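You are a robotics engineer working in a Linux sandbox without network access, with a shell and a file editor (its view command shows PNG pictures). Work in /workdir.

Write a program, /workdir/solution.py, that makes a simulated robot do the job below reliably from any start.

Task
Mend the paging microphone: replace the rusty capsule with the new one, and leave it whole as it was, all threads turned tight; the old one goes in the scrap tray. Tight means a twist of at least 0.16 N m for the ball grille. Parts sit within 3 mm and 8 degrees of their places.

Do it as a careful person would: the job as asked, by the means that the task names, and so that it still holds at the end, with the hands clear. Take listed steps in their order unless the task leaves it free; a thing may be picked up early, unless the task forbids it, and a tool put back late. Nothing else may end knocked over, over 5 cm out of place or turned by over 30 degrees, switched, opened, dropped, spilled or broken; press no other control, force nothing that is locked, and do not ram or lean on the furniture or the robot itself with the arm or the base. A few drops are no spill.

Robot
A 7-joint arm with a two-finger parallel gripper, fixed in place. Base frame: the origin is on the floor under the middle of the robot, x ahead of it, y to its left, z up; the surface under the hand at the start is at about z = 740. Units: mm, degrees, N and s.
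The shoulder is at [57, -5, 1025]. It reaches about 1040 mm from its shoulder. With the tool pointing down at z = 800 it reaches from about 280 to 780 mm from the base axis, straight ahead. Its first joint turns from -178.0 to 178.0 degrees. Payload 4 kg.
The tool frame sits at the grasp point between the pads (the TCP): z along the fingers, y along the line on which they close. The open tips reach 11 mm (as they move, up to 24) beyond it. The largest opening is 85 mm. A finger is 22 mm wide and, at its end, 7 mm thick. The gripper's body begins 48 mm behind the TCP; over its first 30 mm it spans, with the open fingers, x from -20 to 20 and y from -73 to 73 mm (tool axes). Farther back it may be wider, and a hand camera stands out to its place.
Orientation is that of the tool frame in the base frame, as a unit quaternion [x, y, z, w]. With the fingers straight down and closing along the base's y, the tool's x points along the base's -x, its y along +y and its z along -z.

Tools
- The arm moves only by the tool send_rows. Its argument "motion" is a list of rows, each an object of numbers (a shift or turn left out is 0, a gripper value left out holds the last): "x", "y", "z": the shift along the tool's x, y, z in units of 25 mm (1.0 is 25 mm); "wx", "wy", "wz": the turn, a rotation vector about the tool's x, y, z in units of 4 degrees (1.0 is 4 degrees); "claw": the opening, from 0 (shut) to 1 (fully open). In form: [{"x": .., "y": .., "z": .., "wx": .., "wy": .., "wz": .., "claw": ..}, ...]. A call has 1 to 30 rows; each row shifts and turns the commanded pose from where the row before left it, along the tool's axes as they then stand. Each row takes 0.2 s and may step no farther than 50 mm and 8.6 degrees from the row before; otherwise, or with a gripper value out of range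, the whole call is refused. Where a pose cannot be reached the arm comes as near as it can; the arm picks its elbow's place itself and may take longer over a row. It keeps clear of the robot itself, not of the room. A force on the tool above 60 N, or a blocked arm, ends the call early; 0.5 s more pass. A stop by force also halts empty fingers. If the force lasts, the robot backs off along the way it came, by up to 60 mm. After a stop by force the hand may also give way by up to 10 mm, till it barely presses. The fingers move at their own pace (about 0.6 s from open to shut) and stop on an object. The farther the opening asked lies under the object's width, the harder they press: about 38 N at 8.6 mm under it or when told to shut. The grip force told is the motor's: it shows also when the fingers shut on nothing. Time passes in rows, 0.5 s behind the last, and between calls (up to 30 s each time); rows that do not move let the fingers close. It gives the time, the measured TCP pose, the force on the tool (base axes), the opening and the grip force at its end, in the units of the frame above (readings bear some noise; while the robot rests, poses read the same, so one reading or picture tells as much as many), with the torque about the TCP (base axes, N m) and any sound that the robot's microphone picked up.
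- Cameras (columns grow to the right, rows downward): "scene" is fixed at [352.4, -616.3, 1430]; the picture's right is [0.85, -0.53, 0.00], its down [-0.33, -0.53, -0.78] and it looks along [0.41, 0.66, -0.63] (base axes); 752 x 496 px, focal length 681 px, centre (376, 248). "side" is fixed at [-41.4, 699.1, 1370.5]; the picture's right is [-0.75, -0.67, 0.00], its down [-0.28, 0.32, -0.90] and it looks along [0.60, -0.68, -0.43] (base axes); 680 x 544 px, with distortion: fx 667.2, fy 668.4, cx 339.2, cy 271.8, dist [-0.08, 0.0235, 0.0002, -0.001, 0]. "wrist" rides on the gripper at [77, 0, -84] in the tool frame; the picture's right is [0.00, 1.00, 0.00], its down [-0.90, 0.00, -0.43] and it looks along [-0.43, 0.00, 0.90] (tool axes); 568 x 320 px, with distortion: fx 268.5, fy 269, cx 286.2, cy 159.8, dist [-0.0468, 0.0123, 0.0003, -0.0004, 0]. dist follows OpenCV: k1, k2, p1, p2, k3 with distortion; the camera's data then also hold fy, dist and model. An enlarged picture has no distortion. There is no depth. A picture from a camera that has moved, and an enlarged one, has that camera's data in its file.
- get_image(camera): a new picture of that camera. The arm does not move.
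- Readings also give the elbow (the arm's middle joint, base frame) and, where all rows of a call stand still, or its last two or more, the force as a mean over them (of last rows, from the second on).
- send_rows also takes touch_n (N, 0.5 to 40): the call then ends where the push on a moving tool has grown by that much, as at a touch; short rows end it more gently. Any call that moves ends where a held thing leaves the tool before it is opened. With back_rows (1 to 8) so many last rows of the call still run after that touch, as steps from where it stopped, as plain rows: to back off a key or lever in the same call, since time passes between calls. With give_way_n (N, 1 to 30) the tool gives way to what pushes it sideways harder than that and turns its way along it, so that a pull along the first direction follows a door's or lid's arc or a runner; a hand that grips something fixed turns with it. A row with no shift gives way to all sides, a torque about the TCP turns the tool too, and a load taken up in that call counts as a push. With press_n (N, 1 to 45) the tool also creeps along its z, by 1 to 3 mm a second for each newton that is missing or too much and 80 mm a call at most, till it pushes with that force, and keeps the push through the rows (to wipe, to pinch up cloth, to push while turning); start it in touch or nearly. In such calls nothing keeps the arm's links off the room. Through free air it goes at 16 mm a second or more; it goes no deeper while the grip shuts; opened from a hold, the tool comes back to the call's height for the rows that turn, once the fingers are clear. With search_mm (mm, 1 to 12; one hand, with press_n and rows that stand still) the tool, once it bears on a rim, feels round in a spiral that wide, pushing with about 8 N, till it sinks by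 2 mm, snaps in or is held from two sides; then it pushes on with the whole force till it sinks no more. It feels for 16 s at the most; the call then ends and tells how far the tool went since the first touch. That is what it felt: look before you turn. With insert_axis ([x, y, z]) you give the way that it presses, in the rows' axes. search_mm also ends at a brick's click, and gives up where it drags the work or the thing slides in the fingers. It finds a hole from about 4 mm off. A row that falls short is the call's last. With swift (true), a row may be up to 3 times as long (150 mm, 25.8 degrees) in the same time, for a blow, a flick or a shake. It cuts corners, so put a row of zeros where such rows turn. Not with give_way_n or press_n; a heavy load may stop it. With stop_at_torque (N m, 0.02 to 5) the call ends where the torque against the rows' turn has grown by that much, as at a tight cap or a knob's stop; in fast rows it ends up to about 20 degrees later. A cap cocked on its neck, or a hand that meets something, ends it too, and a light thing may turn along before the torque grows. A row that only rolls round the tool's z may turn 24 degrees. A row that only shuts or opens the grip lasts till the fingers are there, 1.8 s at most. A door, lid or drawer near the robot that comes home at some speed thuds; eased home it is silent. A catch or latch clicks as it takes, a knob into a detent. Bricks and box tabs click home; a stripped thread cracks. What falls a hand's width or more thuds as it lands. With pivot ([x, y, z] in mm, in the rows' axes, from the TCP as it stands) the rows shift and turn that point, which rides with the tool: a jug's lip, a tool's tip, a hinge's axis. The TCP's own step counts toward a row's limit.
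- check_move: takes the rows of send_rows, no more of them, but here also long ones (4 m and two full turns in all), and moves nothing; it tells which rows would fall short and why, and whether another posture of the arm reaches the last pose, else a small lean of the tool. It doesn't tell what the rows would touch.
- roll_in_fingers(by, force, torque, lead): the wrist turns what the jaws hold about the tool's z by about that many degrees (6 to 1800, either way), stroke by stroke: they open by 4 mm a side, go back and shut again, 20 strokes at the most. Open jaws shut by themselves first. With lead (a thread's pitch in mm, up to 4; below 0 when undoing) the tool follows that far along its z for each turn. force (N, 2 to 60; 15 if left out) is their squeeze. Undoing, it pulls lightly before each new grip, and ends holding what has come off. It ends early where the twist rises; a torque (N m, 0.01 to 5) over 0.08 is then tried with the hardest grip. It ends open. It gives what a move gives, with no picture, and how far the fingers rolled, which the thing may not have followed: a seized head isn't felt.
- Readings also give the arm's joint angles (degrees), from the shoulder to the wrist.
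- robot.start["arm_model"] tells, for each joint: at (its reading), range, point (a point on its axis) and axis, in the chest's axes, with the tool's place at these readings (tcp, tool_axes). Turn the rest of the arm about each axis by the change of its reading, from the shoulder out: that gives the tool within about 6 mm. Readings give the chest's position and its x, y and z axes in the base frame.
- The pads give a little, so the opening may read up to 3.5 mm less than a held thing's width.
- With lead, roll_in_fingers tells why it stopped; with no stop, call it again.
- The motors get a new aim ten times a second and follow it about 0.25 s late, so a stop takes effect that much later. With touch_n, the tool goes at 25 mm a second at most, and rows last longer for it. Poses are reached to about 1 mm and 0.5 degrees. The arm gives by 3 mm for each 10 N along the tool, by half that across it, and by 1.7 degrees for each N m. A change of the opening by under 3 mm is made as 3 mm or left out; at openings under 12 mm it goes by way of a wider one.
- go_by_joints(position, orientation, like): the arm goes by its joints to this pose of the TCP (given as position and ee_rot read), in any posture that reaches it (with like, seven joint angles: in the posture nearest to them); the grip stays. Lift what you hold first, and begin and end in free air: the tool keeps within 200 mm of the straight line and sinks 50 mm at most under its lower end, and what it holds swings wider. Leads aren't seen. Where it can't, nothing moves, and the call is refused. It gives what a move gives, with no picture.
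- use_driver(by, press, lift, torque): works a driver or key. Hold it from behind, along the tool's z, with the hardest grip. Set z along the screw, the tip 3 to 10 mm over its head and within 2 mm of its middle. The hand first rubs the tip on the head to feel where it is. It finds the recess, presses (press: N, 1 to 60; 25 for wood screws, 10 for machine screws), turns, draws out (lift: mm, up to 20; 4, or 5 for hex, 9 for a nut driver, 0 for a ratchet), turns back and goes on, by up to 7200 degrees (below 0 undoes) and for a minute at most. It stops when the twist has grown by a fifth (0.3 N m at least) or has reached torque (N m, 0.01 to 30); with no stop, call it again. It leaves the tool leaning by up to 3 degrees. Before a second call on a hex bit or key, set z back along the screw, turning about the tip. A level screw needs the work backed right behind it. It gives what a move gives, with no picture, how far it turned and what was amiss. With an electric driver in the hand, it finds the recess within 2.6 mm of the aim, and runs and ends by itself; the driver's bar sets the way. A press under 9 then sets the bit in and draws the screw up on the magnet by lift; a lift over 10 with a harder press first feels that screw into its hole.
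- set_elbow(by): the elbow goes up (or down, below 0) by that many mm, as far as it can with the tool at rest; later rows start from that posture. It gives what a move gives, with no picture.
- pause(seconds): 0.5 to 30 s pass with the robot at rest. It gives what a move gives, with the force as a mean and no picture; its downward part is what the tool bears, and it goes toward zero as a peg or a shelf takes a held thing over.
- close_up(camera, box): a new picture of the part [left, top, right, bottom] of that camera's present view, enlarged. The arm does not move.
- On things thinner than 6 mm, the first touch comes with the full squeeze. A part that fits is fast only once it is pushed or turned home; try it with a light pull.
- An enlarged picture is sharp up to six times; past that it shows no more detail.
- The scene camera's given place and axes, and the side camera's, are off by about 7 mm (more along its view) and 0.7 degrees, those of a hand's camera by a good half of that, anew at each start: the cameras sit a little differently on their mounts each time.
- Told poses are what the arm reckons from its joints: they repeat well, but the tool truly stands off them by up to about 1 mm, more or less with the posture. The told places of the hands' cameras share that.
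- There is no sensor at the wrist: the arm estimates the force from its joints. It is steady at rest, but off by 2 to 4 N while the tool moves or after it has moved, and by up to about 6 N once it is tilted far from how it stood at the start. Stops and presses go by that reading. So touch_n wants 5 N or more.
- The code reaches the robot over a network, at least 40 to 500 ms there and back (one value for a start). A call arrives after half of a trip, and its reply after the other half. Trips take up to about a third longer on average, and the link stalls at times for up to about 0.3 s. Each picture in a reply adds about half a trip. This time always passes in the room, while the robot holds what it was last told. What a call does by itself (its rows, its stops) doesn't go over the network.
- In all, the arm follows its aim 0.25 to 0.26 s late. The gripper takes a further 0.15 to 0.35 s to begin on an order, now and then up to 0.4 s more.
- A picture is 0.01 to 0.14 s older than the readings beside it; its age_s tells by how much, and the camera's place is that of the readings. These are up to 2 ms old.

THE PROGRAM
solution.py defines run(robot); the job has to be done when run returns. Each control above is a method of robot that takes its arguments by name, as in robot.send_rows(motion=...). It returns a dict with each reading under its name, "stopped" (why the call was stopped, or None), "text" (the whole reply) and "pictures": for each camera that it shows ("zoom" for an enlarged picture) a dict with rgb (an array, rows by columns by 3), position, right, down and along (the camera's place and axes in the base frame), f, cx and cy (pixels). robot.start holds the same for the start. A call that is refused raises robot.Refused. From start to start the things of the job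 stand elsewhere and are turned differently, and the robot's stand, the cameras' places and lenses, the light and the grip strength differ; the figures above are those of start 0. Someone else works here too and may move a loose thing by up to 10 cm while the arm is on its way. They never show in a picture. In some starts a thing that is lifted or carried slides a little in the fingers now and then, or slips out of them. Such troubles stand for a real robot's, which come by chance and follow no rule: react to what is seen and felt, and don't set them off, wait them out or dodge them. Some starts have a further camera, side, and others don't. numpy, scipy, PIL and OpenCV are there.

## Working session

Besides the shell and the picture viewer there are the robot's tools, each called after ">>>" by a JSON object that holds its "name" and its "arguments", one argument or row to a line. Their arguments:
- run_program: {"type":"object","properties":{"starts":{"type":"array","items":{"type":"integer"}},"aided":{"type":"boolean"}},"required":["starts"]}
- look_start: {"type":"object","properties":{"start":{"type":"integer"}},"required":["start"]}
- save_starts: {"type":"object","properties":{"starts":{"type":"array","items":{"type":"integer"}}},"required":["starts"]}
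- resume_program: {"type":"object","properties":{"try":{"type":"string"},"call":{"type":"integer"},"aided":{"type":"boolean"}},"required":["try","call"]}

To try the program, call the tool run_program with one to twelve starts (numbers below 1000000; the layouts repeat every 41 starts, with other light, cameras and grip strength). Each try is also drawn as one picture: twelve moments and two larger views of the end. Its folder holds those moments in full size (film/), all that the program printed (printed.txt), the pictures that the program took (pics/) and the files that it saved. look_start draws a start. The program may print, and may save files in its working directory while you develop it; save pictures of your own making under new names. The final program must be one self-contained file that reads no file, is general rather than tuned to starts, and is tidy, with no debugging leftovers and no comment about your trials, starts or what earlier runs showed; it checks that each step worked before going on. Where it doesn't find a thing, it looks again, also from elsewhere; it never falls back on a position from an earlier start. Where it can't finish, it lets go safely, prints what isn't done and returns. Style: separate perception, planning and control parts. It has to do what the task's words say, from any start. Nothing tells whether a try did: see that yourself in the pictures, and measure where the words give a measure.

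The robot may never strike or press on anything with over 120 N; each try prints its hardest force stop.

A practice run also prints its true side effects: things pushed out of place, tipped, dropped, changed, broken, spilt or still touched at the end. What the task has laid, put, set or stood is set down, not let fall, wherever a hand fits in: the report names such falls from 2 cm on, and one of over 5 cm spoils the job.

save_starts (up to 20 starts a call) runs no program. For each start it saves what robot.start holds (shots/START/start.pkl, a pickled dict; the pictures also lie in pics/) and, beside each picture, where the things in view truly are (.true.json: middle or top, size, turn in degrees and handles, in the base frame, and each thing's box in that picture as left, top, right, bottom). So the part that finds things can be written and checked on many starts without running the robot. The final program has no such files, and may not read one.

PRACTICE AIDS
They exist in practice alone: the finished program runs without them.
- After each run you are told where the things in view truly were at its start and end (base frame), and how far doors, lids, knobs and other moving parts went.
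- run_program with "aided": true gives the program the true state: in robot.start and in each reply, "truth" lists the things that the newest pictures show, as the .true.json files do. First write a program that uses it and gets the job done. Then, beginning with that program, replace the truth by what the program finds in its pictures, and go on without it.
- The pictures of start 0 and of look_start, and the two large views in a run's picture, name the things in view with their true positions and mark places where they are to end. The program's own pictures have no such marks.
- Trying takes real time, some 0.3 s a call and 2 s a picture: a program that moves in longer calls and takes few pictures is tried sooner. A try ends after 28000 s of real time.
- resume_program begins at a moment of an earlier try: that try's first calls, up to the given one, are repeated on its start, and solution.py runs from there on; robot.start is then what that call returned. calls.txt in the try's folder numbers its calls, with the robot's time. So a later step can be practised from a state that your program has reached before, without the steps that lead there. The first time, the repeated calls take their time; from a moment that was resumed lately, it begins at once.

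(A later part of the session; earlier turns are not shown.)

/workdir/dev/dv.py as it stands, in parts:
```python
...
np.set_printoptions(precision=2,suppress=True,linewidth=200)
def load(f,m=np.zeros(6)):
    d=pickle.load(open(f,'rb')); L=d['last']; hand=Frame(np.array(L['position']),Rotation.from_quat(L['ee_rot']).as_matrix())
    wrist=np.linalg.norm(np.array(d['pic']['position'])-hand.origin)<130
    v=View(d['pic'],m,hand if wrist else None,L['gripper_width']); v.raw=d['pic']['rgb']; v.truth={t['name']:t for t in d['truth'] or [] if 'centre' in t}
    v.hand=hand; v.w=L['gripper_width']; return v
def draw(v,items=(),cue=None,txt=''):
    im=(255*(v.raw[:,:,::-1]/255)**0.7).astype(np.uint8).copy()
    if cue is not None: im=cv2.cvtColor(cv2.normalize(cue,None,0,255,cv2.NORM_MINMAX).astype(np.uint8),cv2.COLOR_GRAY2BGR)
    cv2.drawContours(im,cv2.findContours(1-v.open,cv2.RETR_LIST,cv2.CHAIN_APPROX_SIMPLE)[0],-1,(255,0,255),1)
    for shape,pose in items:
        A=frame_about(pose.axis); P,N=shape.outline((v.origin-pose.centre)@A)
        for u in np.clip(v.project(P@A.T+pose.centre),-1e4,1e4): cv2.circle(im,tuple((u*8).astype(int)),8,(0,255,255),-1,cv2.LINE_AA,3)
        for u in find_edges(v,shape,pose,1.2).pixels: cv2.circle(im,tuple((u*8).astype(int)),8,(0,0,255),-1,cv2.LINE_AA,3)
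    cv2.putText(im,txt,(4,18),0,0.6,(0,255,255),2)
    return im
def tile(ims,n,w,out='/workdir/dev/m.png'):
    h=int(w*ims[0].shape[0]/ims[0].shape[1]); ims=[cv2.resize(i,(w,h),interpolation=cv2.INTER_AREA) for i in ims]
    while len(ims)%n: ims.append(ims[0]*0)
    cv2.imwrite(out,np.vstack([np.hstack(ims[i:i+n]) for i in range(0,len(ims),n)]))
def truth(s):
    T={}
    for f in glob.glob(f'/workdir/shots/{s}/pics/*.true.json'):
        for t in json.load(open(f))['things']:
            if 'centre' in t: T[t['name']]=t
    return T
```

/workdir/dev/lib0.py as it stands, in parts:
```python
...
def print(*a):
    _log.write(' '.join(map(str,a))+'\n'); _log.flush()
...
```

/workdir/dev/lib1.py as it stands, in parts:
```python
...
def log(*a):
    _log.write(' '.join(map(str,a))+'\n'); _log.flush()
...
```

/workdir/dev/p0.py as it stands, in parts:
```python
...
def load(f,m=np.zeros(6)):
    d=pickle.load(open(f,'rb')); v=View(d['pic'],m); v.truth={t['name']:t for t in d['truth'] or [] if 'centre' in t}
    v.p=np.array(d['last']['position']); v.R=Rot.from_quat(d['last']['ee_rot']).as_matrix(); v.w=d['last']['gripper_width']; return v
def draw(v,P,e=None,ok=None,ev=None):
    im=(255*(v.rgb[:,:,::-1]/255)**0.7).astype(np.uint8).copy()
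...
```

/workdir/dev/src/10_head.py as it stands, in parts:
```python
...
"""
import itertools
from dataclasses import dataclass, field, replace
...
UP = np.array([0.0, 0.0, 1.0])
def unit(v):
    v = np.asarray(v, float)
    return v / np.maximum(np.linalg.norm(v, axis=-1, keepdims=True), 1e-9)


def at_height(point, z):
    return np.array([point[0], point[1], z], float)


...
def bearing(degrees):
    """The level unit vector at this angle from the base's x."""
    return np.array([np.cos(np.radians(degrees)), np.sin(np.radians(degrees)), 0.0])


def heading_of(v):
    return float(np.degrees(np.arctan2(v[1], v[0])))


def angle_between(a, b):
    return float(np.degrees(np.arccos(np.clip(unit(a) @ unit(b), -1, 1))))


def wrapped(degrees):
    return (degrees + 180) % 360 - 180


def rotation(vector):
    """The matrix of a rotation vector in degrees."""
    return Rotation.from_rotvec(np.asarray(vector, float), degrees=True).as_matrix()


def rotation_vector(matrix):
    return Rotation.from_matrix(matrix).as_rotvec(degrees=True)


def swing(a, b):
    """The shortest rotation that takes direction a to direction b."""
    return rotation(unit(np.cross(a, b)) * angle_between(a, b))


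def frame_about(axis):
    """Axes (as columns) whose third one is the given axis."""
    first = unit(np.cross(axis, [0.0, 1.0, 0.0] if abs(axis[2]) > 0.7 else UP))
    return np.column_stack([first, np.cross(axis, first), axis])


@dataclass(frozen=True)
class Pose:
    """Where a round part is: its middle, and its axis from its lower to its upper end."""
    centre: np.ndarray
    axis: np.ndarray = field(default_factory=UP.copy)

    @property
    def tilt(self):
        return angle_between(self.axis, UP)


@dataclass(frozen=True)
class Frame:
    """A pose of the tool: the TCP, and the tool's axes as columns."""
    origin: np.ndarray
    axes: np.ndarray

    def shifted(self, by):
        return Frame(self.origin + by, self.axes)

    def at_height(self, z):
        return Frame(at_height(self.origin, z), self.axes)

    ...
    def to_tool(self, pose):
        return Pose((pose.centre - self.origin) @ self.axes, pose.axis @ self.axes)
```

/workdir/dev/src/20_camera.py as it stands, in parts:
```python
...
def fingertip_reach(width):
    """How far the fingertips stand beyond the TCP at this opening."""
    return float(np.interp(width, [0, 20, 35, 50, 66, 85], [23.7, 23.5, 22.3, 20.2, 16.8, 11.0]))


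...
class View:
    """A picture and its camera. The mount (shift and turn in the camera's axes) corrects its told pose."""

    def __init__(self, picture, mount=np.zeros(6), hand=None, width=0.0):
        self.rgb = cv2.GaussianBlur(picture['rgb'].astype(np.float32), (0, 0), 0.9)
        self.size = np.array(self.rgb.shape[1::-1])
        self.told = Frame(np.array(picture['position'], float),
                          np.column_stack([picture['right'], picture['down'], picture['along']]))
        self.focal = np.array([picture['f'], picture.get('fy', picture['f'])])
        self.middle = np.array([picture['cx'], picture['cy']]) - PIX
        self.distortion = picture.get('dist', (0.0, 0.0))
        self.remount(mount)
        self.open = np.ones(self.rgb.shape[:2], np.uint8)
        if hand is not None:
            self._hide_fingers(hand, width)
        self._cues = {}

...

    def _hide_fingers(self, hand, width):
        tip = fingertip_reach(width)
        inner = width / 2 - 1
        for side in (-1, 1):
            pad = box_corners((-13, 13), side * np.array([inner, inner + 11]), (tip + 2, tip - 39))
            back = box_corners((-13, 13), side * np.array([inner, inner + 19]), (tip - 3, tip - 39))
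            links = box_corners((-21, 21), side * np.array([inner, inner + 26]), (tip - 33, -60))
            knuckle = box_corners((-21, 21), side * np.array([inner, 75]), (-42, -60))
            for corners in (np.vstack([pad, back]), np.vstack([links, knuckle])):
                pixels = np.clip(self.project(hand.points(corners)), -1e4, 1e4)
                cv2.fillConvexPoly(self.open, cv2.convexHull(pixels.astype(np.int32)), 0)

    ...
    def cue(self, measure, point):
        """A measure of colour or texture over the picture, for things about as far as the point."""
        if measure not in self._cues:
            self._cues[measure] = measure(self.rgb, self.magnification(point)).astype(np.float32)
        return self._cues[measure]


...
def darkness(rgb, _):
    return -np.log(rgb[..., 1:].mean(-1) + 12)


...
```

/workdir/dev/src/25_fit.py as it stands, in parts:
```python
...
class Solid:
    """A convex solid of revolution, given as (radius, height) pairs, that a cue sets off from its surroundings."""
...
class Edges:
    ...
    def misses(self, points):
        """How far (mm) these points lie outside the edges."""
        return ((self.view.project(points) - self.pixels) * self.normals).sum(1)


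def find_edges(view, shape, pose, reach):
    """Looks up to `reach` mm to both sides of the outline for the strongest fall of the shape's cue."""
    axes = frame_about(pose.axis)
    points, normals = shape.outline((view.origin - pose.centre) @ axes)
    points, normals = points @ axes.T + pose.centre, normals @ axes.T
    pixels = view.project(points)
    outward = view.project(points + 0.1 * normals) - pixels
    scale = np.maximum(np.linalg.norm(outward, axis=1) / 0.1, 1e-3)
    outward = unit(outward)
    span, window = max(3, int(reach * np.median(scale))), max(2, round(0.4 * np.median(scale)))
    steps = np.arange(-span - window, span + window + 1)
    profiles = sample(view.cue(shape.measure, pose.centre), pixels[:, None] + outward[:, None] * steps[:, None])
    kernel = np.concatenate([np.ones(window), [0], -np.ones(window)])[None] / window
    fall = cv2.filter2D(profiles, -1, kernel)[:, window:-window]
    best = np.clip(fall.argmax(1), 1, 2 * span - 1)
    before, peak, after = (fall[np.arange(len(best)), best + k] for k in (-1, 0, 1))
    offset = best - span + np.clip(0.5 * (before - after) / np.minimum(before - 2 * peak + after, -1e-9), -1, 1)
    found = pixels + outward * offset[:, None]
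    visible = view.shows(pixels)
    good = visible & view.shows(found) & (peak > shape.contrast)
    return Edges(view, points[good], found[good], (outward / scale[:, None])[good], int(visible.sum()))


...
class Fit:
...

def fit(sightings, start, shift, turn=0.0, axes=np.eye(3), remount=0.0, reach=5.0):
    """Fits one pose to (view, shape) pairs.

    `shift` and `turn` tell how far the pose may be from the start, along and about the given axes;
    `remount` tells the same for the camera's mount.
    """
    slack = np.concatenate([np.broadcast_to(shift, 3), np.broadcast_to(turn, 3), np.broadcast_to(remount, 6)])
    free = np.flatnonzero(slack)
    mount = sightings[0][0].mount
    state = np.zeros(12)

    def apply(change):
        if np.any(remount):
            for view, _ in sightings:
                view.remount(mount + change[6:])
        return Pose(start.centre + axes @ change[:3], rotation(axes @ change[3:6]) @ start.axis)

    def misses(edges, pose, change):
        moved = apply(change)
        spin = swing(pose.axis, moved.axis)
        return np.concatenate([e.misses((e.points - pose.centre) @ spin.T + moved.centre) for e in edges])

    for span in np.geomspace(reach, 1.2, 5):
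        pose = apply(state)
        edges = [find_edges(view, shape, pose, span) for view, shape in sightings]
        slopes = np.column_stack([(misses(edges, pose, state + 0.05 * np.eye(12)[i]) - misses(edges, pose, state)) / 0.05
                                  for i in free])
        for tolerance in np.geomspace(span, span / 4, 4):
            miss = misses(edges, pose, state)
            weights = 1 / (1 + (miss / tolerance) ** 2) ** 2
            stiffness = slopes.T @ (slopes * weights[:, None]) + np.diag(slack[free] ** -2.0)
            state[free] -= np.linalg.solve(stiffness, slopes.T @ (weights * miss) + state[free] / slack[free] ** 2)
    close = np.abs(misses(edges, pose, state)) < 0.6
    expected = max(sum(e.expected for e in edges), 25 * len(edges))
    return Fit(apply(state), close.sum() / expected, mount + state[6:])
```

View /workdir/dev/m.png

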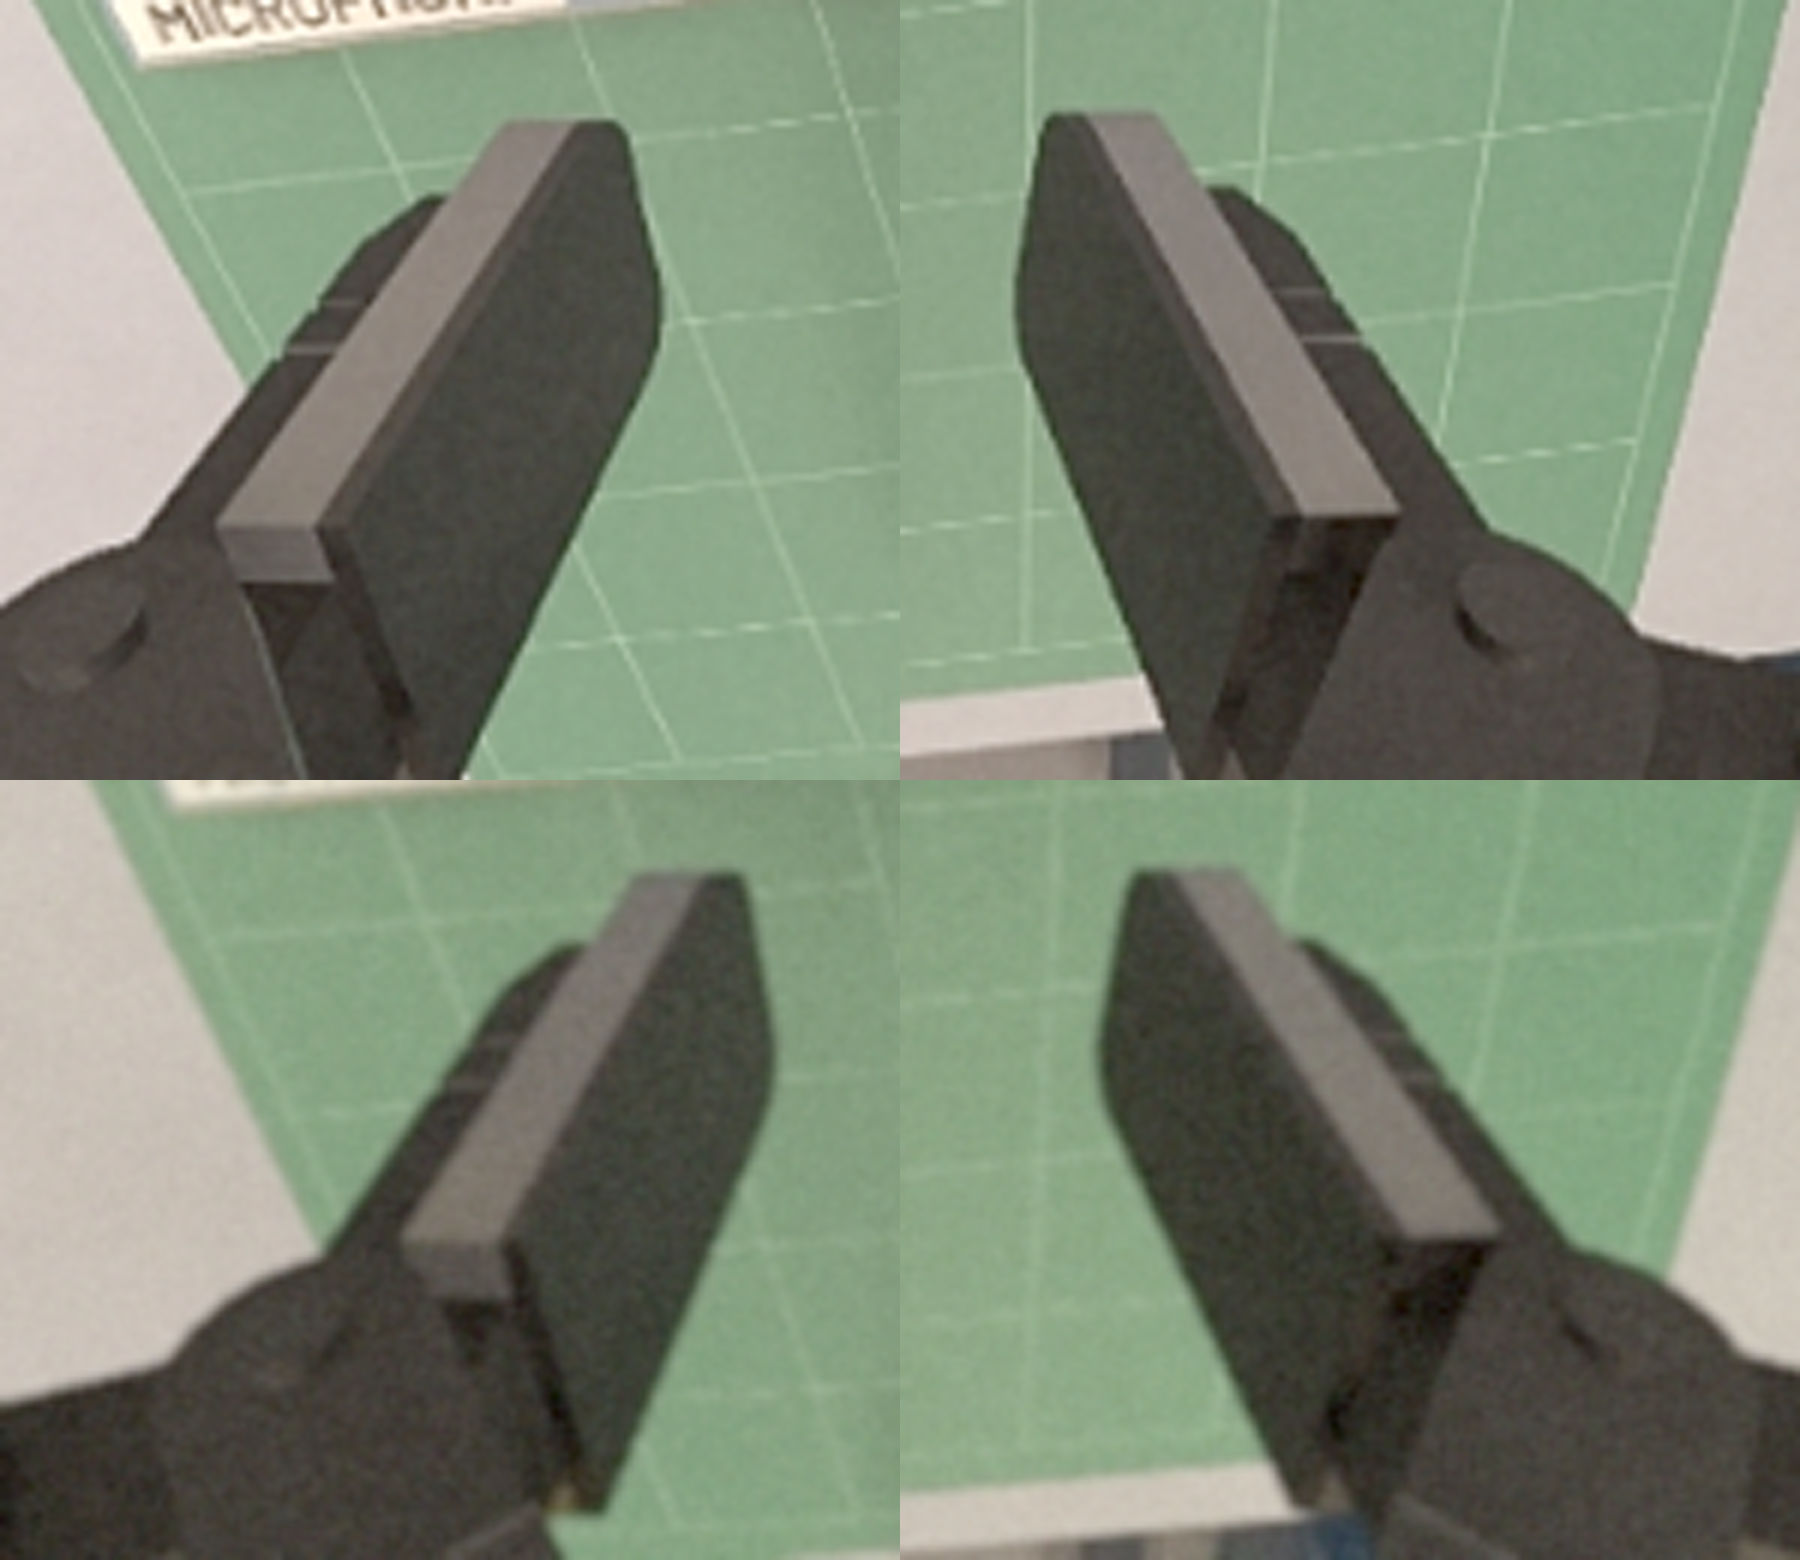

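```bash
cd /workdir && python3 - <<'EOF'
import re
p='dev/src/20_camera.py'; s=open(p).read()
s=s.replace('''    def __init__(self, picture, mount=np.zeros(6), hand=None, width=0.0):
''','''    def __init__(self, picture, mount=np.zeros(6)):
''').replace('''        if hand is not None:
            self._hide_fingers(hand, width)
''','').replace('def _hide_fingers','def hide_fingers')
s=s.replace("    return -np.log(rgb[..., 1:].mean(-1) + 12)\n","    grey = rgb[..., 1:].mean(-1)\n    return -grey / (np.percentile(grey, 75) + 10)\n")
open(p,'w').write(s)
p='dev/src/10_head.py'; s=open(p).read()
s=s.replace('''        return angle_between(self.axis, UP)
''','''        return angle_between(self.axis, UP)

    @property
    def frame(self):
        return Frame(self.centre, frame_about(self.axis))
''')
open(p,'w').write(s)
p='dev/src/25_fit.py'; s=open(p).read()
s=s.replace('''@dataclass(frozen=True)
class Edges:''','''@dataclass(frozen=True)
class Pads:
    """The far edges and the tips of the open fingers' rubber pads, in the tool's axes."""
    width: float
    measure: Callable = darkness
    contrast: float = 0.1

    def outline(self, eye):
        tip = fingertip_reach(self.width) + DT
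        edge = [(-11 + DX, z, -1, 0) for z in np.linspace(tip - 30, tip - 6, 25)]
        end = [(x, tip, 0, 1) for x in np.linspace(-5.5, 5.5, 25)]
        rows = np.array([(x, side * (self.width / 2 + DY), z, nx, 0, nz) for side in (-1, 1) for x, z, nx, nz in edge + end])
        points, normals = rows[:, :3], rows[:, 3:]
        across = unit(np.cross(np.cross(normals, [0, 1, 0]), points - eye))
        return points, across * np.sign((across * normals).sum(1))[:, None]


DX = DY = DT = 0


@dataclass(frozen=True)
class Edges:''')
s=s.replace('''def find_edges(view, shape, pose, reach):''','''def find_edges(view, shape, frame, reach):''').replace('''    axes = frame_about(pose.axis)
    points, normals = shape.outline((view.origin - pose.centre) @ axes)
    points, normals = points @ axes.T + pose.centre, normals @ axes.T
''','''    points, normals = shape.outline((view.origin - frame.origin) @ frame.axes)
    points, normals = frame.points(points), normals @ frame.axes.T
''').replace("view.cue(shape.measure, pose.centre)","view.cue(shape.measure, frame.origin)")
s=s.replace("remount=0.0, reach=5.0):","reach=5.0, remount=0.0, anchors=()):")
s=s.replace("""    `remount` tells the same for the camera's mount.
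""","""    `remount` tells the same for the camera's mount, which the anchors help to find:
    they are (view, shape, frame) triples of things whose place is known.
""")
s=s.replace('''    def misses(edges, pose, change):
        moved = apply(change)
        spin = swing(pose.axis, moved.axis)
        return np.concatenate([e.misses((e.points - pose.centre) @ spin.T + moved.centre) for e in edges])
''','''    def misses(change):
        moved = apply(change)
        spin = swing(pose.axis, moved.axis)
        return np.concatenate([e.misses((e.points - pose.centre) @ spin.T + moved.centre) for e in edges]
                              + [e.misses(e.points) for e in anchored])
''').replace("misses(edges, pose, ","misses(").replace('''        edges = [find_edges(view, shape, pose, span) for view, shape in sightings]
''','''        edges = [find_edges(view, shape, pose.frame, span) for view, shape in sightings]
        anchored = [find_edges(*anchor, span) for anchor in anchors]
''').replace("sum(e.expected for e in edges), 25","sum(e.expected for e in edges + anchored), 25")
open(p,'w').write(s)
p='dev/dv.py'; s=open(p).read()
s=s.replace("def load(f,m=np.zeros(6)):","def load(f,m=np.zeros(6),hide=True):").replace("v=View(d['pic'],m,hand if wrist else None,L['gripper_width']);","v=View(d['pic'],m)\n    if wrist and hide: v.hide_fingers(hand,L['gripper_width'])\n    v.name=f;")
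s=s.replace("A=frame_about(pose.axis); P,N=shape.outline((v.origin-pose.centre)@A)","F=pose if isinstance(pose,Frame) else pose.frame; P,N=shape.outline((v.origin-F.origin)@F.axes)").replace("P@A.T+pose.centre","F.points(P)").replace("find_edges(v,shape,pose,1.2)","find_edges(v,shape,F,1.2)")
open(p,'w').write(s)
EOF
cat > dev/t3.py <<'EOF'
exec(open('/workdir/dev/dv.py').read())
import time
ims=[]
for r,h in ((60,10),(60,8),(60,12)):
  BASE=Solid(((r,0),(r,h)),darkness,0.06); M=[]
  for s in (1,2,4,20,26,33):
    vs=[load(f'runs/009_start{s}/{n}{i}.pkl',hide=False) for n in ('cal','calz') for i in (0,1,2,4,5)]
    c=at_height(vs[0].truth['ball grille']['centre'],749)
    f=fit([(v,BASE) for v in vs],Pose(c),(10,10,0),remount=(4,4,6,.4,.4,.4),reach=10,anchors=[(v,Pads(v.w),v.hand) for v in vs[:5]])
    print(s,f.pose.centre-c,round(f.support,2),f.mount,end=' '); M.append(f.mount)
    print(np.array([np.median(e.misses(e.points)) for e in [find_edges(v,BASE,f.pose.frame,1.5) for v in vs[4:]]]),end=' ')
    e=find_edges(vs[0],Pads(vs[0].w),vs[0].hand,1.5); print(np.array([np.median(x) for x in np.array_split(e.misses(e.points),8)]))
    ims+= [draw(vs[k],[(BASE,f.pose),(Pads(vs[k].w),vs[k].hand)]) for k in (0,)]
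  print('mean',np.mean(M,0),np.std(M,0))
tile(ims[:6],2,900)
EOF
python3 dev/t3.py
```

```text
1 [0.28 0.99 0.  ] 0.6 [ 4.24 -1.48  5.7   0.19  0.46  0.29] [-0.03 -0.02 -0.02 -0.06 -0.1  -0.1 ] [ 0.19  0.22 -0.49 -1.18 -1.16 -1.04 -0.98 -0.91]
2 [-0.74 -0.89  0.  ] 0.54 [ 1.46  2.4   6.93  0.44  0.02 -0.32] [-0.11 -0.51 -0.35 -0.51 -0.49 -0.56] [-0.5  -0.52 -1.18 -1.15  0.13  0.11 -0.69 -0.65]
4 [ 0.97 -0.23  0.  ] 0.54 [-2.7  -3.99 -7.96  0.75  0.21  0.23] [-0.14  0.01 -0.25 -0.23 -0.26 -0.08] [ 0.78  0.81  0.28 -0.31 -0.24 -0.8  -0.83 -0.84]
20 [0.06 0.37 0.  ] 0.55 [-2.21  2.03 -0.72  0.91  0.12  0.25] [-0.27 -0.22 -0.42 -0.39 -0.4  -0.41] [ 0.31  0.33 -0.32 -0.3  -0.31 -0.31 -0.86 -0.9 ]
26 [0.07 0.08 0.  ] 0.64 [-3.64  0.79 -3.92 -0.02 -0.04 -0.06] [-0.02 -0.11 -0.16 -0.26 -0.23 -0.06] [-0.93 -0.91 -1.33 -1.3   0.23  0.32 -0.57 -0.53]
33 [0.25 1.41 0.  ] 0.48 [-0.78  2.41  8.36  0.39 -0.19 -0.32] [-0.11 -0.59 -0.62 -0.66 -0.62 -0.59] [-0.18 -0.12 -0.2  -0.13 -1.05 -1.03 -1.16 -1.14]
mean [-0.6   0.36  1.4   0.44  0.1   0.01] [2.71 2.37 6.03 0.31 0.21 0.26]
1 [0.28 0.98 0.  ] 0.61 [ 4.02 -2.88  7.73  0.1   0.51  0.23] [ 0.01  0.02  0.02 -0.   -0.05 -0.05] [ 0.36  0.36  0.38  0.38 -0.92 -0.92 -0.88 -0.85]
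2 [-0.72 -0.9   0.  ] 0.49 [ 1.78  2.73  6.38  0.44 -0.08 -0.23] [-0.37 -0.96 -0.73 -0.91 -0.89 -0.79] [-0.56 -0.57 -1.02 -0.96  0.13  0.11 -0.37 -0.31]
4 [ 0.94 -0.16  0.  ] 0.49 [-3.45 -4.93 -6.88  0.65  0.39  0.06] [-0.16 -0.15 -0.28 -0.26 -0.35 -0.11] [ 1.11  1.11  0.39 -0.48 -0.48 -0.87 -0.88 -0.87]
20 [-0.04  0.24  0.  ] 0.49 [-2.31  2.08 -0.86  0.89  0.15  0.23] [-0.36 -0.51 -0.84 -0.54 -0.73 -0.66] [ 0.33  0.33 -0.23 -0.21 -0.33 -0.32 -0.81 -0.84]
26 [-0.08  0.19  0.  ] 0.46 [-3.48  1.43 -4.88  0.02 -0.06  0.04] [-0.1  -0.61 -0.52 -0.69 -0.69 -0.62] [-0.98 -0.96 -1.34 -1.31  0.17  0.27 -0.03 -0.02]
33 [0.22 1.48 0.  ] 0.46 [-0.79  2.13  8.    0.29 -0.17 -0.32] [-0.29 -0.93 -0.83 -1.05 -0.95 -0.67] [-0.06 -0.04 -0.09 -0.03 -0.87 -0.84 -0.92 -0.95]
mean [-0.71  0.09  1.58  0.4   0.12  0.  ] [2.78 2.91 6.07 0.3  0.25 0.21]
1 [0.28 1.01 0.  ] 0.66 [ 3.93 -0.63  3.81  0.2   0.53  0.24] [-0.05 -0.04 -0.03 -0.06 -0.13 -0.14] [ 0.32  0.34 -0.18 -0.22 -1.08 -1.01 -1.24 -1.22]
2 [-0.82 -0.93  0.  ] 0.71 [ 1.42  2.48  6.8   0.46  0.04 -0.33] [-0.04 -0.21 -0.12 -0.13 -0.18 -0.18] [-0.52 -0.53 -1.18 -1.15  0.15  0.13 -0.62 -0.57]
4 [ 1.14 -0.29  0.  ] 0.65 [-2.03 -3.81 -8.78  0.69  0.06  0.48] [-0.14  0.32 -0.04 -0.13 -0.25  0.01] [ 0.79  0.83 -0.12 -0.09 -0.75 -0.77 -1.35 -1.33]
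20 [-0.03  0.38  0.  ] 0.67 [-2.35  2.15 -0.86  0.94  0.16  0.24] [-0.11 -0.   -0.1  -0.12 -0.16 -0.16] [ 0.34  0.35 -0.23 -0.21 -0.34 -0.33 -0.83 -0.86]
26 [0.13 0.06 0.  ] 0.7 [-3.19  1.41 -5.11 -0.01 -0.16  0.08] [ 0.02  0.03 -0.05 -0.16 -0.1  -0.  ] [-1.   -0.97 -1.34 -1.31  0.26  0.34  0.09  0.11]
33 [0.22 1.34 0.  ] 0.68 [-0.67  2.14  9.06  0.43 -0.22 -0.27] [-0.05 -0.15 -0.12 -0.21 -0.16 -0.12] [-0.21 -0.14 -0.56 -0.49 -1.04 -1.04 -1.15 -1.13]
mean [-0.48  0.63  0.82  0.45  0.07  0.07] [2.46 2.23 6.36 0.31 0.25 0.29]
```

View /workdir/dev/m.png

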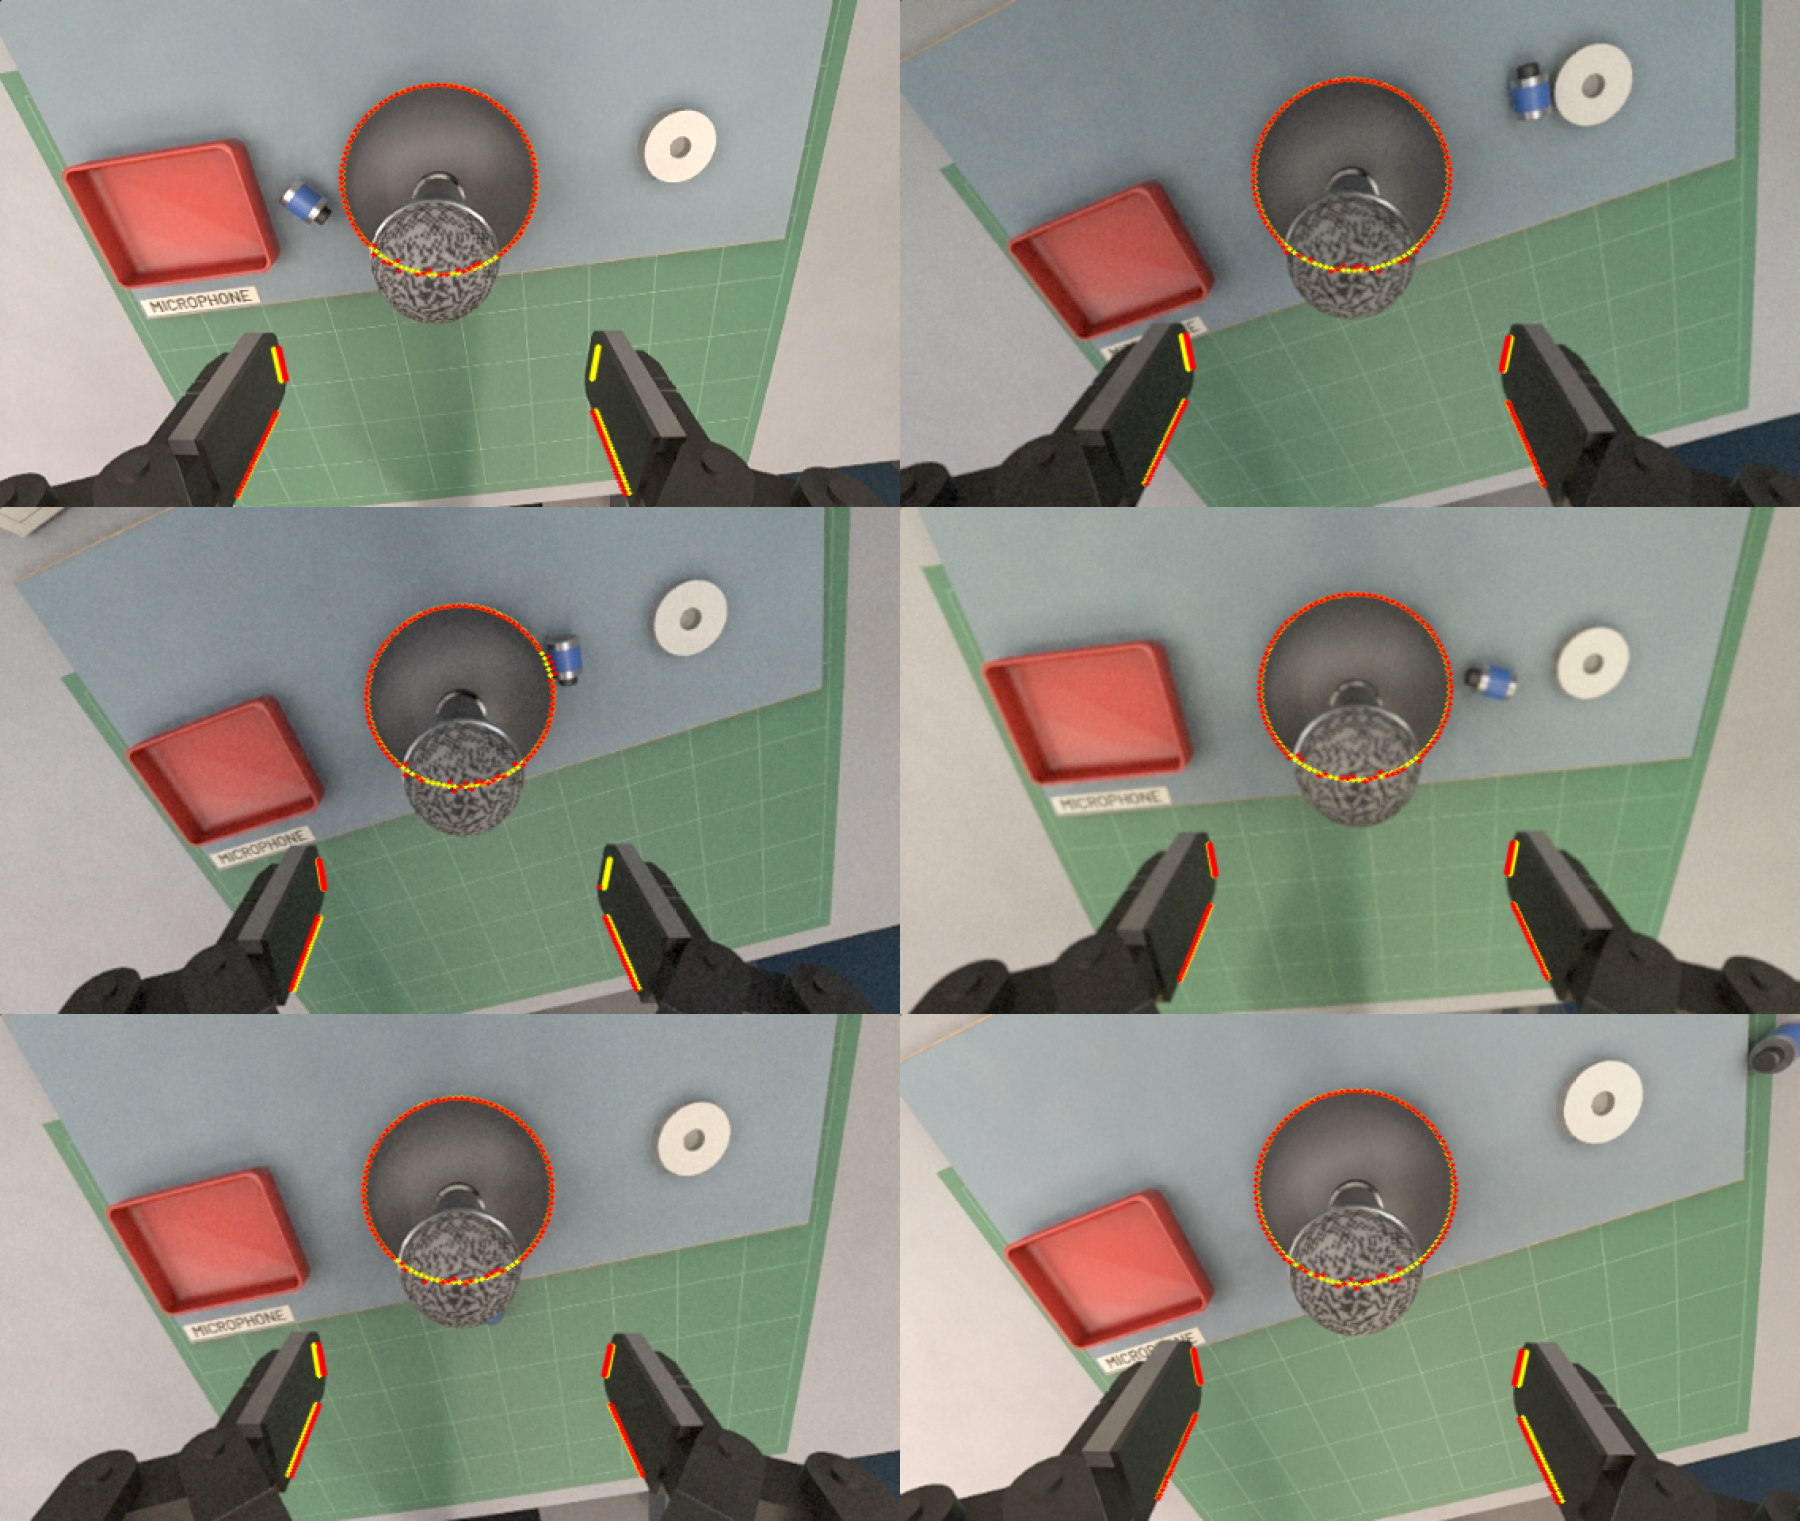

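```bash
cd /workdir && grep -h -o -E "(heard|stopped)[^']*" runs/*/log.txt runs/*/printed.txt | sed -E 's/[0-9]+(\.[0-9]+)?/N/g' | sort | uniq -c | sort -rn | head -20; grep -h -E "search|press_n" runs/*/log.txt | cut -c1-600 | head -12; python3 -c "
import pickle;d=pickle.load(open('shots/0/start.pkl','rb'));print(d.keys());print(d['arm_model']);print(d['text'][:1500])"; tail -5 runs/009_start1/calls.txt | cut -c1-300
```

```text
     40 stopped in row N: the force on the tool changed by as much as was asked; the commanded pos
     13 heard: pop
      4 stopped in row N: the force on the tool changed by as much as was asked; the commanded pose now lies on the ro
      3 stopped in row N: the held thing left the tool; the commanded pose is now the measured one
      3 heard: snap
      1 stopped: the twist at the wrist rose to the torque asked for
      1 stopped: the grip shut on nothing
      1 stopped: it has come off its thread and is still held
      1 stopped in row N: the torque grew by the amount asked; the commanded pose is now the meas
      1 stopped in row N: the force on the tool changed by as much as was asked; the commanded pose now lies on the row
      1 stopped in row N: the force on the tool changed by as much as was asked; the commanded po
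      1 stopped in row N: it sank and bears again, or is held from two sides; the commanded pose i the tool went since the first touch: [-N, N, N]
      1 heard: thud
send_rows {'press_n': 15} t 218.5 p [684.9, -120.7, 869.7] rv [-0.1 -0.5 -1.3] F [-3.3, 0.6, 15.2] T [0.06, 0.14, -0.02] w 0.0 23.0 
send_rows {'press_n': 10} t 238.8 p [684.2, -120.5, 869.4] rv [0. 0. 0.] F [-1.2, 0.4, 10.9] T [0.25, 0.18, 0.07] w 24.8 2.7 
send_rows {'press_n': 20, 'search_mm': 4} t 265.6 p [684.1, -119.5, 877.0] F [-0.5, 1.2, 1.3] T [-0.18, -0.13, 0.03] w 19.6 32.7 q [-10, 51, 3, 59, -3, 68, 3] stopped in row 5: it sank and bears again, or is held from two sides; the commanded pose i the tool went since the first touch: [-1.6, 0.0, 0.2]
send_rows {'press_n': 8} t 312.6 p [686.7, -119.7, 878.2] F [0.0, 0.7, 5.3] T [-0.04, -0.09, 0.23] w 25.6 11.4 q [-10, 51, 3, 59, -4, 68, 2] 
send_rows {'press_n': 5, 'stop_at_torque': 0.3} t 345.3 p [686.3, -119.1, 866.1] F [3.6, 2.1, 5.5] T [-0.13, -0.07, -0.03] w 50.0 30.8 q [2, 56, 34, 55, -29, 76, -135] 
send_rows {'press_n': 5, 'stop_at_torque': 0.3} t 370.4 p [684.2, -120.2, 860.8] F [-1.2, 3.5, 5.8] T [-0.21, -0.02, 0.02] w 49.6 32.5 q [-4, 54, 17, 56, -14, 72, -142] 
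send_rows {'press_n': 5, 'stop_at_torque': 0.3} t 388.5 p [684.3, -120.1, 856.1] F [0.7, 2.6, 5.8] T [0.01, 0.1, 0.1] w 49.6 32.2 q [-6, 54, 13, 56, -11, 71, -144] 
send_rows {'press_n': 5, 'stop_at_torque': 0.3} t 404.0 p [684.7, -120.2, 846.1] F [2.5, 2.3, 0.3] T [-0.22, 0.03, -0.22] w 52.8 26.8 q [-20, 57, -22, 56, 20, 71, -64] stopped in row 15: the torque grew by the amount asked; the commanded pose is now the meas
dict_keys(['stopped', 'text', 't', 'position', 'ee_rot', 'force', 'ft_torque', 'gripper_width', 'finger_force', 'joint angles', 'elbow', 'chest position', 'chest axes', 'pictures', 'arm_model'])
{'at': [-31.85, 32.25, -67.62, 78.15, 29.55, 88.49, 146.98], 'range': [[-175.0, 175.0], [-126.0, 126.0], [-175.0, 175.0], [2.0, 145.0], [-175.0, 175.0], [-117.0, 117.0], [-175.0, 175.0]], 'point': [[60.0, 0.0, -128.4], [57.2, -4.6, 0.0], [149.1, -69.2, 177.9], [241.5, -123.8, 359.0], [413.3, -5.6, 356.9], [502.0, 52.3, 354.3], [502.1, 52.6, 186.8]], 'axis': [[0.0, 0.0, 1.0], [0.5277, 0.8494, 0.0], [-0.4532, 0.2816, -0.8458], [-0.4634, 0.7361, 0.4934], [-0.8383, -0.5446, 0.0251], [-0.5448, 0.8386, 0.0004], [-0.0008, -0.001, 1.0]], 'slides': [False, False, False, False, False, False, False], 'tcp': [502.2, 52.7, 44.8], 'tool_axes': [[-1.0, 0.0003, -0.0008], [0.0003, 1.0, 0.001], [0.0008, 0.001, -1.0]]}
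t: 0.0
position: [502.3, 52.9, 1069.6]
ee_rot: [0.0, 1.0, 0.001, 0.0]
force: [0.0, 0.0, 0.0]
ft_torque: [0.0, 0.0, 0.0]
gripper_width: 85.1
finger_force: 0.1
joint angles: [-31.9, 32.2, -67.6, 78.2, 29.6, 88.5, 147.0]
elbow: [242.0, -123.8, 1383.9]
chest position: [-0.1, -0.0, 1024.9]
chest axes: [[1.0, 0.0004, 0.0], [-0.0004, 1.0, 0.0], [0.0, 0.0, 1.0]]
95 153.9 s close_up
96 156.4 s send_rows
97 156.7 s close_up
98 160.6 s send_rows
99 160.9 s close_up
```

```bash
cd /workdir && cat > dev/src/50_arm.py <<'EOF'
# ======================================================================================
# Control: the arm
# ======================================================================================

class Arm:
    """Moves the tool and keeps the latest reading and the sounds that were heard."""
    ROW_SHIFT, ROW_TURN, ROW_ROLL = 25.0, 7.5, 23.0

    def __init__(self, robot):
        self.robot = robot
        self.reading = robot.start
        self.sounds = []

    @property
    def frame(self):
        return Frame(np.array(self.reading['position'], float), Rotation.from_quat(self.reading['ee_rot']).as_matrix())

    @property
    def width(self):
        return self.reading['gripper_width']

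    @property
    def twist(self):
        """The torque about the vertical that the work puts on the tool."""
        return self.reading['ft_torque'][2]

    def _take(self, reply):
        self.reading = reply
        for line in reply['text'].splitlines():
            if line.startswith('heard'):
                self.sounds += re.findall(r'snap|pop|thud|crack', line)
        return reply['stopped']

    def send(self, rows, **options):
        """Runs the rows and tells why they were stopped, if they were."""
        for first in range(0, len(rows), 30):
            stopped = self._take(self.robot.send_rows(motion=rows[first:first + 30], **options))
            if stopped:
                return stopped
        return None

    def follow(self, frames, **options):
        return self.send(rows_through([self.frame] + frames), **options)

    def move(self, goal, step=ROW_SHIFT, **options):
        return self.follow(straight_path(self.frame, goal, step, self.ROW_TURN), **options)

    def shift(self, by, step=ROW_SHIFT, **options):
        return self.move(self.frame.shifted(by), step, **options)

    def settle(self, goal, within=0.5):
        """Takes out what is left of the way to a goal in free air."""
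        for _ in range(3):
            if np.linalg.norm(goal.origin - self.frame.origin) < within and turn_between(self.frame, goal) < 0.7:
                break
            self.move(goal)

    def roll(self, degrees, step=ROW_ROLL, sink=0.0, **options):
        count = int(np.ceil(abs(degrees) / step))
        return self.send([{'wz': degrees / count / 4, 'z': sink / count / 25}] * count, **options)

    def grip(self, opening):
        return self.send([{'claw': opening / 85}])

    def rest(self, rows=3, **options):
        return self.send([{}] * rows, **options)

    def go_by_joints(self, goal, like):
        return self._take(self.robot.go_by_joints(
            position=goal.origin.tolist(), orientation=Rotation.from_matrix(goal.axes).as_quat().tolist(), like=like))


EOF
cat > dev/src/40_paths.py <<'EOF'
# ======================================================================================
# Planning: paths
# ======================================================================================

SHOULDER = np.array([60.0, 0.0, 1025.0])


def azimuth(point):
    return heading_of(point - SHOULDER)


def tool_axes(heading, lean=np.zeros(3)):
    """The tool pointing down with its camera toward the heading, then turned by the level rotation vector `lean`."""
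    return rotation(lean) @ np.column_stack([bearing(heading), bearing(heading - 90), -UP])


def attitude(frame):
    """The inverse of tool_axes: the camera's heading from the arm's own, and the lean."""
    lean = swing(-UP, frame.axes[:, 2])
    return wrapped(heading_of(lean.T @ frame.axes[:, 0]) - azimuth(frame.origin)), rotation_vector(lean)


def above(point, z, twist=0.0):
    """The tool pointing down over a point, its camera `twist` degrees from facing away from the robot."""
    return Frame(at_height(point, z), tool_axes(azimuth(point) + twist))


def turn_between(a, b):
    return float(np.linalg.norm(rotation_vector(a.axes.T @ b.axes)))


def straight_path(start, goal, step, turn):
    """Frames along the straight line, on which the camera never swings past the side that faces the robot."""
    (twist0, lean0), (twist1, lean1) = attitude(start), attitude(goal)
    heading0, heading1 = twist0 + azimuth(start.origin), twist1 + azimuth(goal.origin)
    sweep = np.hypot(heading1 - heading0, np.linalg.norm(lean1 - lean0))
    count = max(1, int(np.ceil(max(np.linalg.norm(goal.origin - start.origin) / step, sweep / turn))))
    return [Frame(start.origin + share * (goal.origin - start.origin),
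                  tool_axes(heading0 + share * (heading1 - heading0), lean0 + share * (lean1 - lean0)))
            for share in np.arange(1, count + 1) / count]


def rows_through(frames):
    rows = []
    for a, b in zip(frames, frames[1:]):
        values = [*((b.origin - a.origin) @ a.axes / 25), *(rotation_vector(a.axes.T @ b.axes) / 4)]
        rows.append(dict(zip(('x', 'y', 'z', 'wx', 'wy', 'wz'), map(float, values))))
    return rows


EOF
sed -i 's/^import itertools$/import itertools\nimport re/' dev/src/10_head.py
cat > dev/hook.py <<'EOF'


# ---- dev hook ----
import pickle as _pickle
_log=open('log.txt','w')
np.set_printoptions(precision=1,suppress=True,linewidth=200)
def log(*a):
    _log.write(' '.join(map(str,a))+'\n'); _log.flush()
class _Proxy:
    def __init__(s,robot):
        s._r=robot; s.start=robot.start; s.Refused=robot.Refused; s.last=robot.start; s.truth={}; s.n=0; s.tag=''; s.np=0
    def __getattr__(s,name):
        fn=getattr(s._r,name)
        def call(**k):
            r=fn(**k); s.n+=1
            if 'position' in r: s.last=r
            if r.get('truth') and r.get('pictures'): s.truth={t['name']:t for t in r['truth'] if 'centre' in t}
            if name in('get_image','close_up'):
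                pc=r['pictures']['zoom' if name=='close_up' else k['camera']]; f=f'p{s.n:03d}{s.tag}'; s.lastpic=f
                _pickle.dump(dict(pic=pc,last={a:b for a,b in s.last.items() if a not in('pictures','truth')},truth=r.get('truth')),open(f+'.pkl','wb'))
                log(f'  [{s.n}] pic',k['camera'],k.get('box',''))
            elif name=='check_move': log(f'  [{s.n}] check_move',r['text'].replace('\n',' | ')[:400])
            else:
                kk={a:(np.round(b,2).tolist() if not isinstance(b,bool) else b) for a,b in k.items() if a not in('motion','position','orientation','like')}
                m=k.get('motion',[]); d=f"n{len(m)}"+(f" claw{m[0]['claw']*85:.1f}" if m and 'claw' in m[0] else '')+(f" roll{sum(x['wz'] for x in m)*4:.0f}" if m and 'wz' in m[0] and 'x' not in m[0] else '')
                extra=[l for l in r['text'].split('\n') if not l.startswith(('t:','position','ee_rot','force:','ft_torque','gripper_w','finger_f','joint ang','elbow','chest','joints allow','mean force','stopped'))]
                F=Frame(np.array(r['position']),Rotation.from_quat(r['ee_rot']).as_matrix()); tw,le=attitude(F)
                log(f'  [{s.n}]',name if name!='send_rows' else d,kk or '','t',r.get('t'),'p',r.get('position'),f'tw{tw:.0f} le{np.linalg.norm(le):.0f}','F',r.get('mean force',r.get('force')),'Tz',r['ft_torque'][2],'w',r.get('gripper_width'),r.get('finger_force'),'q',np.round(r.get('joint angles')).astype(int).tolist(),str(r.get('stopped') or '')[:75],*extra)
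            return r
        return call
_run=run
def run(robot):
    global ROBOT
    ROBOT=_Proxy(robot); _run(ROBOT)
EOF
cat > dev/e9.py <<'EOF'
def run(robot):
    a=Arm(robot); T={t['name']:np.array(t['centre']) for t in robot.start['truth'] if 'centre' in t}
    m=at_height(T['ball grille'],0); az=azimuth(m)
    c0=robot.start['pictures']['wrist']; H=a.frame
    cam=Frame((c0['position']-H.origin)@H.axes, H.axes.T@np.column_stack([c0['right'],c0['down'],c0['along']]))
    def look(tag,P=None,half=40,wide=True):
        robot.tag=tag
        if wide: robot.get_image(camera='wrist')
        if P is not None:
            q=(a.frame.to_tool(Pose(P)).centre-cam.origin)@cam.axes; u=c0['cx']+c0['f']*q[0]/q[2]; v=c0['cy']+c0['f']*q[1]/q[2]; h=half*c0['f']/q[2]
            robot.tag=tag+'z'; robot.close_up(camera='wrist',box=[int(max(0,u-h)),int(max(0,v-h)),int(min(568,u+h)),int(min(320,v+h))])
    def go(g):
        a.move(g); e=a.frame.origin-g.origin; a.settle(g); log('settle',e,a.frame.origin-g.origin)
    def tr(n): return np.array(robot.truth[n]['centre'])
    a.go_by_joints(Frame(m+[-60,0,1040],tool_axes(az,20*bearing(az-90))),[az,30,0,70,0,80,0]); look('survey')
    for tw in (0,-120,120): go(above(m,935,tw)); look('cal',m+[0,0,770],62)
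    go(above(m,905,-150)); a.shift(-37*UP,step=12); log('after descent',a.frame.origin-m)
    for k in range(7):
        a.grip(0); a.roll(-300,sink=-0.8)
        if not a.shift(7*UP,step=2,touch_n=6): break
        a.grip(66); a.roll(300); a.settle(above(m,868+0.8*(k+1),-150))
    a.shift(55*UP,step=8,give_way_n=2)
    def park(p,z,op):
        a.move(above(p,a.frame.origin[2])); a.move(above(p,z+12)); a.shift(-25*UP,step=4,touch_n=5); a.grip(op); a.shift(60*UP)
    G=m+[-150,70,764]; F=m+[-150,-50,754]
    park(G,769,85)
    for z,tw in ((830,0),(830,-120),(880,120)): go(above(G,z,tw)); look('gpark',G,40)
    a.move(above(G,925))
    for z,tw in ((1000,120),(925,120),(890,120),(890,0),(925,0),(1000,0),(1000,-120),(925,-120),(890,-120)):
        go(above(m,z,tw)); look('foam',m+[0,0,860],25)
    go(above(m,915)); a.grip(45); a.shift(-40*UP,step=12); log('after descent',a.frame.origin-m); a.grip(24); a.shift(45*UP,step=8); look('fhand',a.frame.origin-15*UP,28,False)
    park(F,769,60)
    for z,tw in ((815,0),(815,-120),(860,120)): go(above(F,z,tw)); look('fpark',F,25)
    a.move(above(F,925)); go(above(m,915)); look('rusty',m+[0,0,855],28); a.shift(-41*UP,step=12); a.grip(0); a.shift(35*UP,step=8)
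    park(m+[5,170,0],787,40); a.move(above(m+[5,170,0],925)); look('tray'); a.grip(85)
    go(above(m,900)); look('socket',m+[0,0,846],28)
    c=tr('new capsule') if 'new capsule' in robot.truth else T['new capsule']
    a.move(above(c,920)); look('capw'); c=tr('new capsule')
    for z,tw in ((880,0),(880,-100),(880,100),(830,100),(830,0)):
        go(above(c,z,tw)); look('cap',c,28,z==880)
    g=Frame(c+[0,0,100],tool_axes(az,45*bearing(az)))
    r=robot.check_move(motion=rows_through([a.frame]+straight_path(a.frame,g,60,15))); log(r.keys(),{k:v for k,v in r.items() if k!='pictures'})
    r=robot.check_move(motion=rows_through([a.frame]+straight_path(a.frame,g.shifted([250,0,0]),60,15))); log(r.keys(),{k:v for k,v in r.items() if k!='pictures'})
EOF
cat > dev/build.sh <<'EOF'
#!/bin/bash
# build.sh [final | hook | experiment.py]
cd /workdir
case "$1" in
 final) cat dev/src/*.py > solution.py;;
 hook) cat dev/src/*.py dev/hook.py $(ls dev/hook2.py 2>/dev/null) > solution.py;;
 *) cat dev/src/*.py $1 dev/hook.py > solution.py;;
esac
python3 -m py_compile solution.py && wc -l solution.py
EOF
chmod +x dev/build.sh; dev/build.sh dev/e9.py
```

```text
570 solution.py
```

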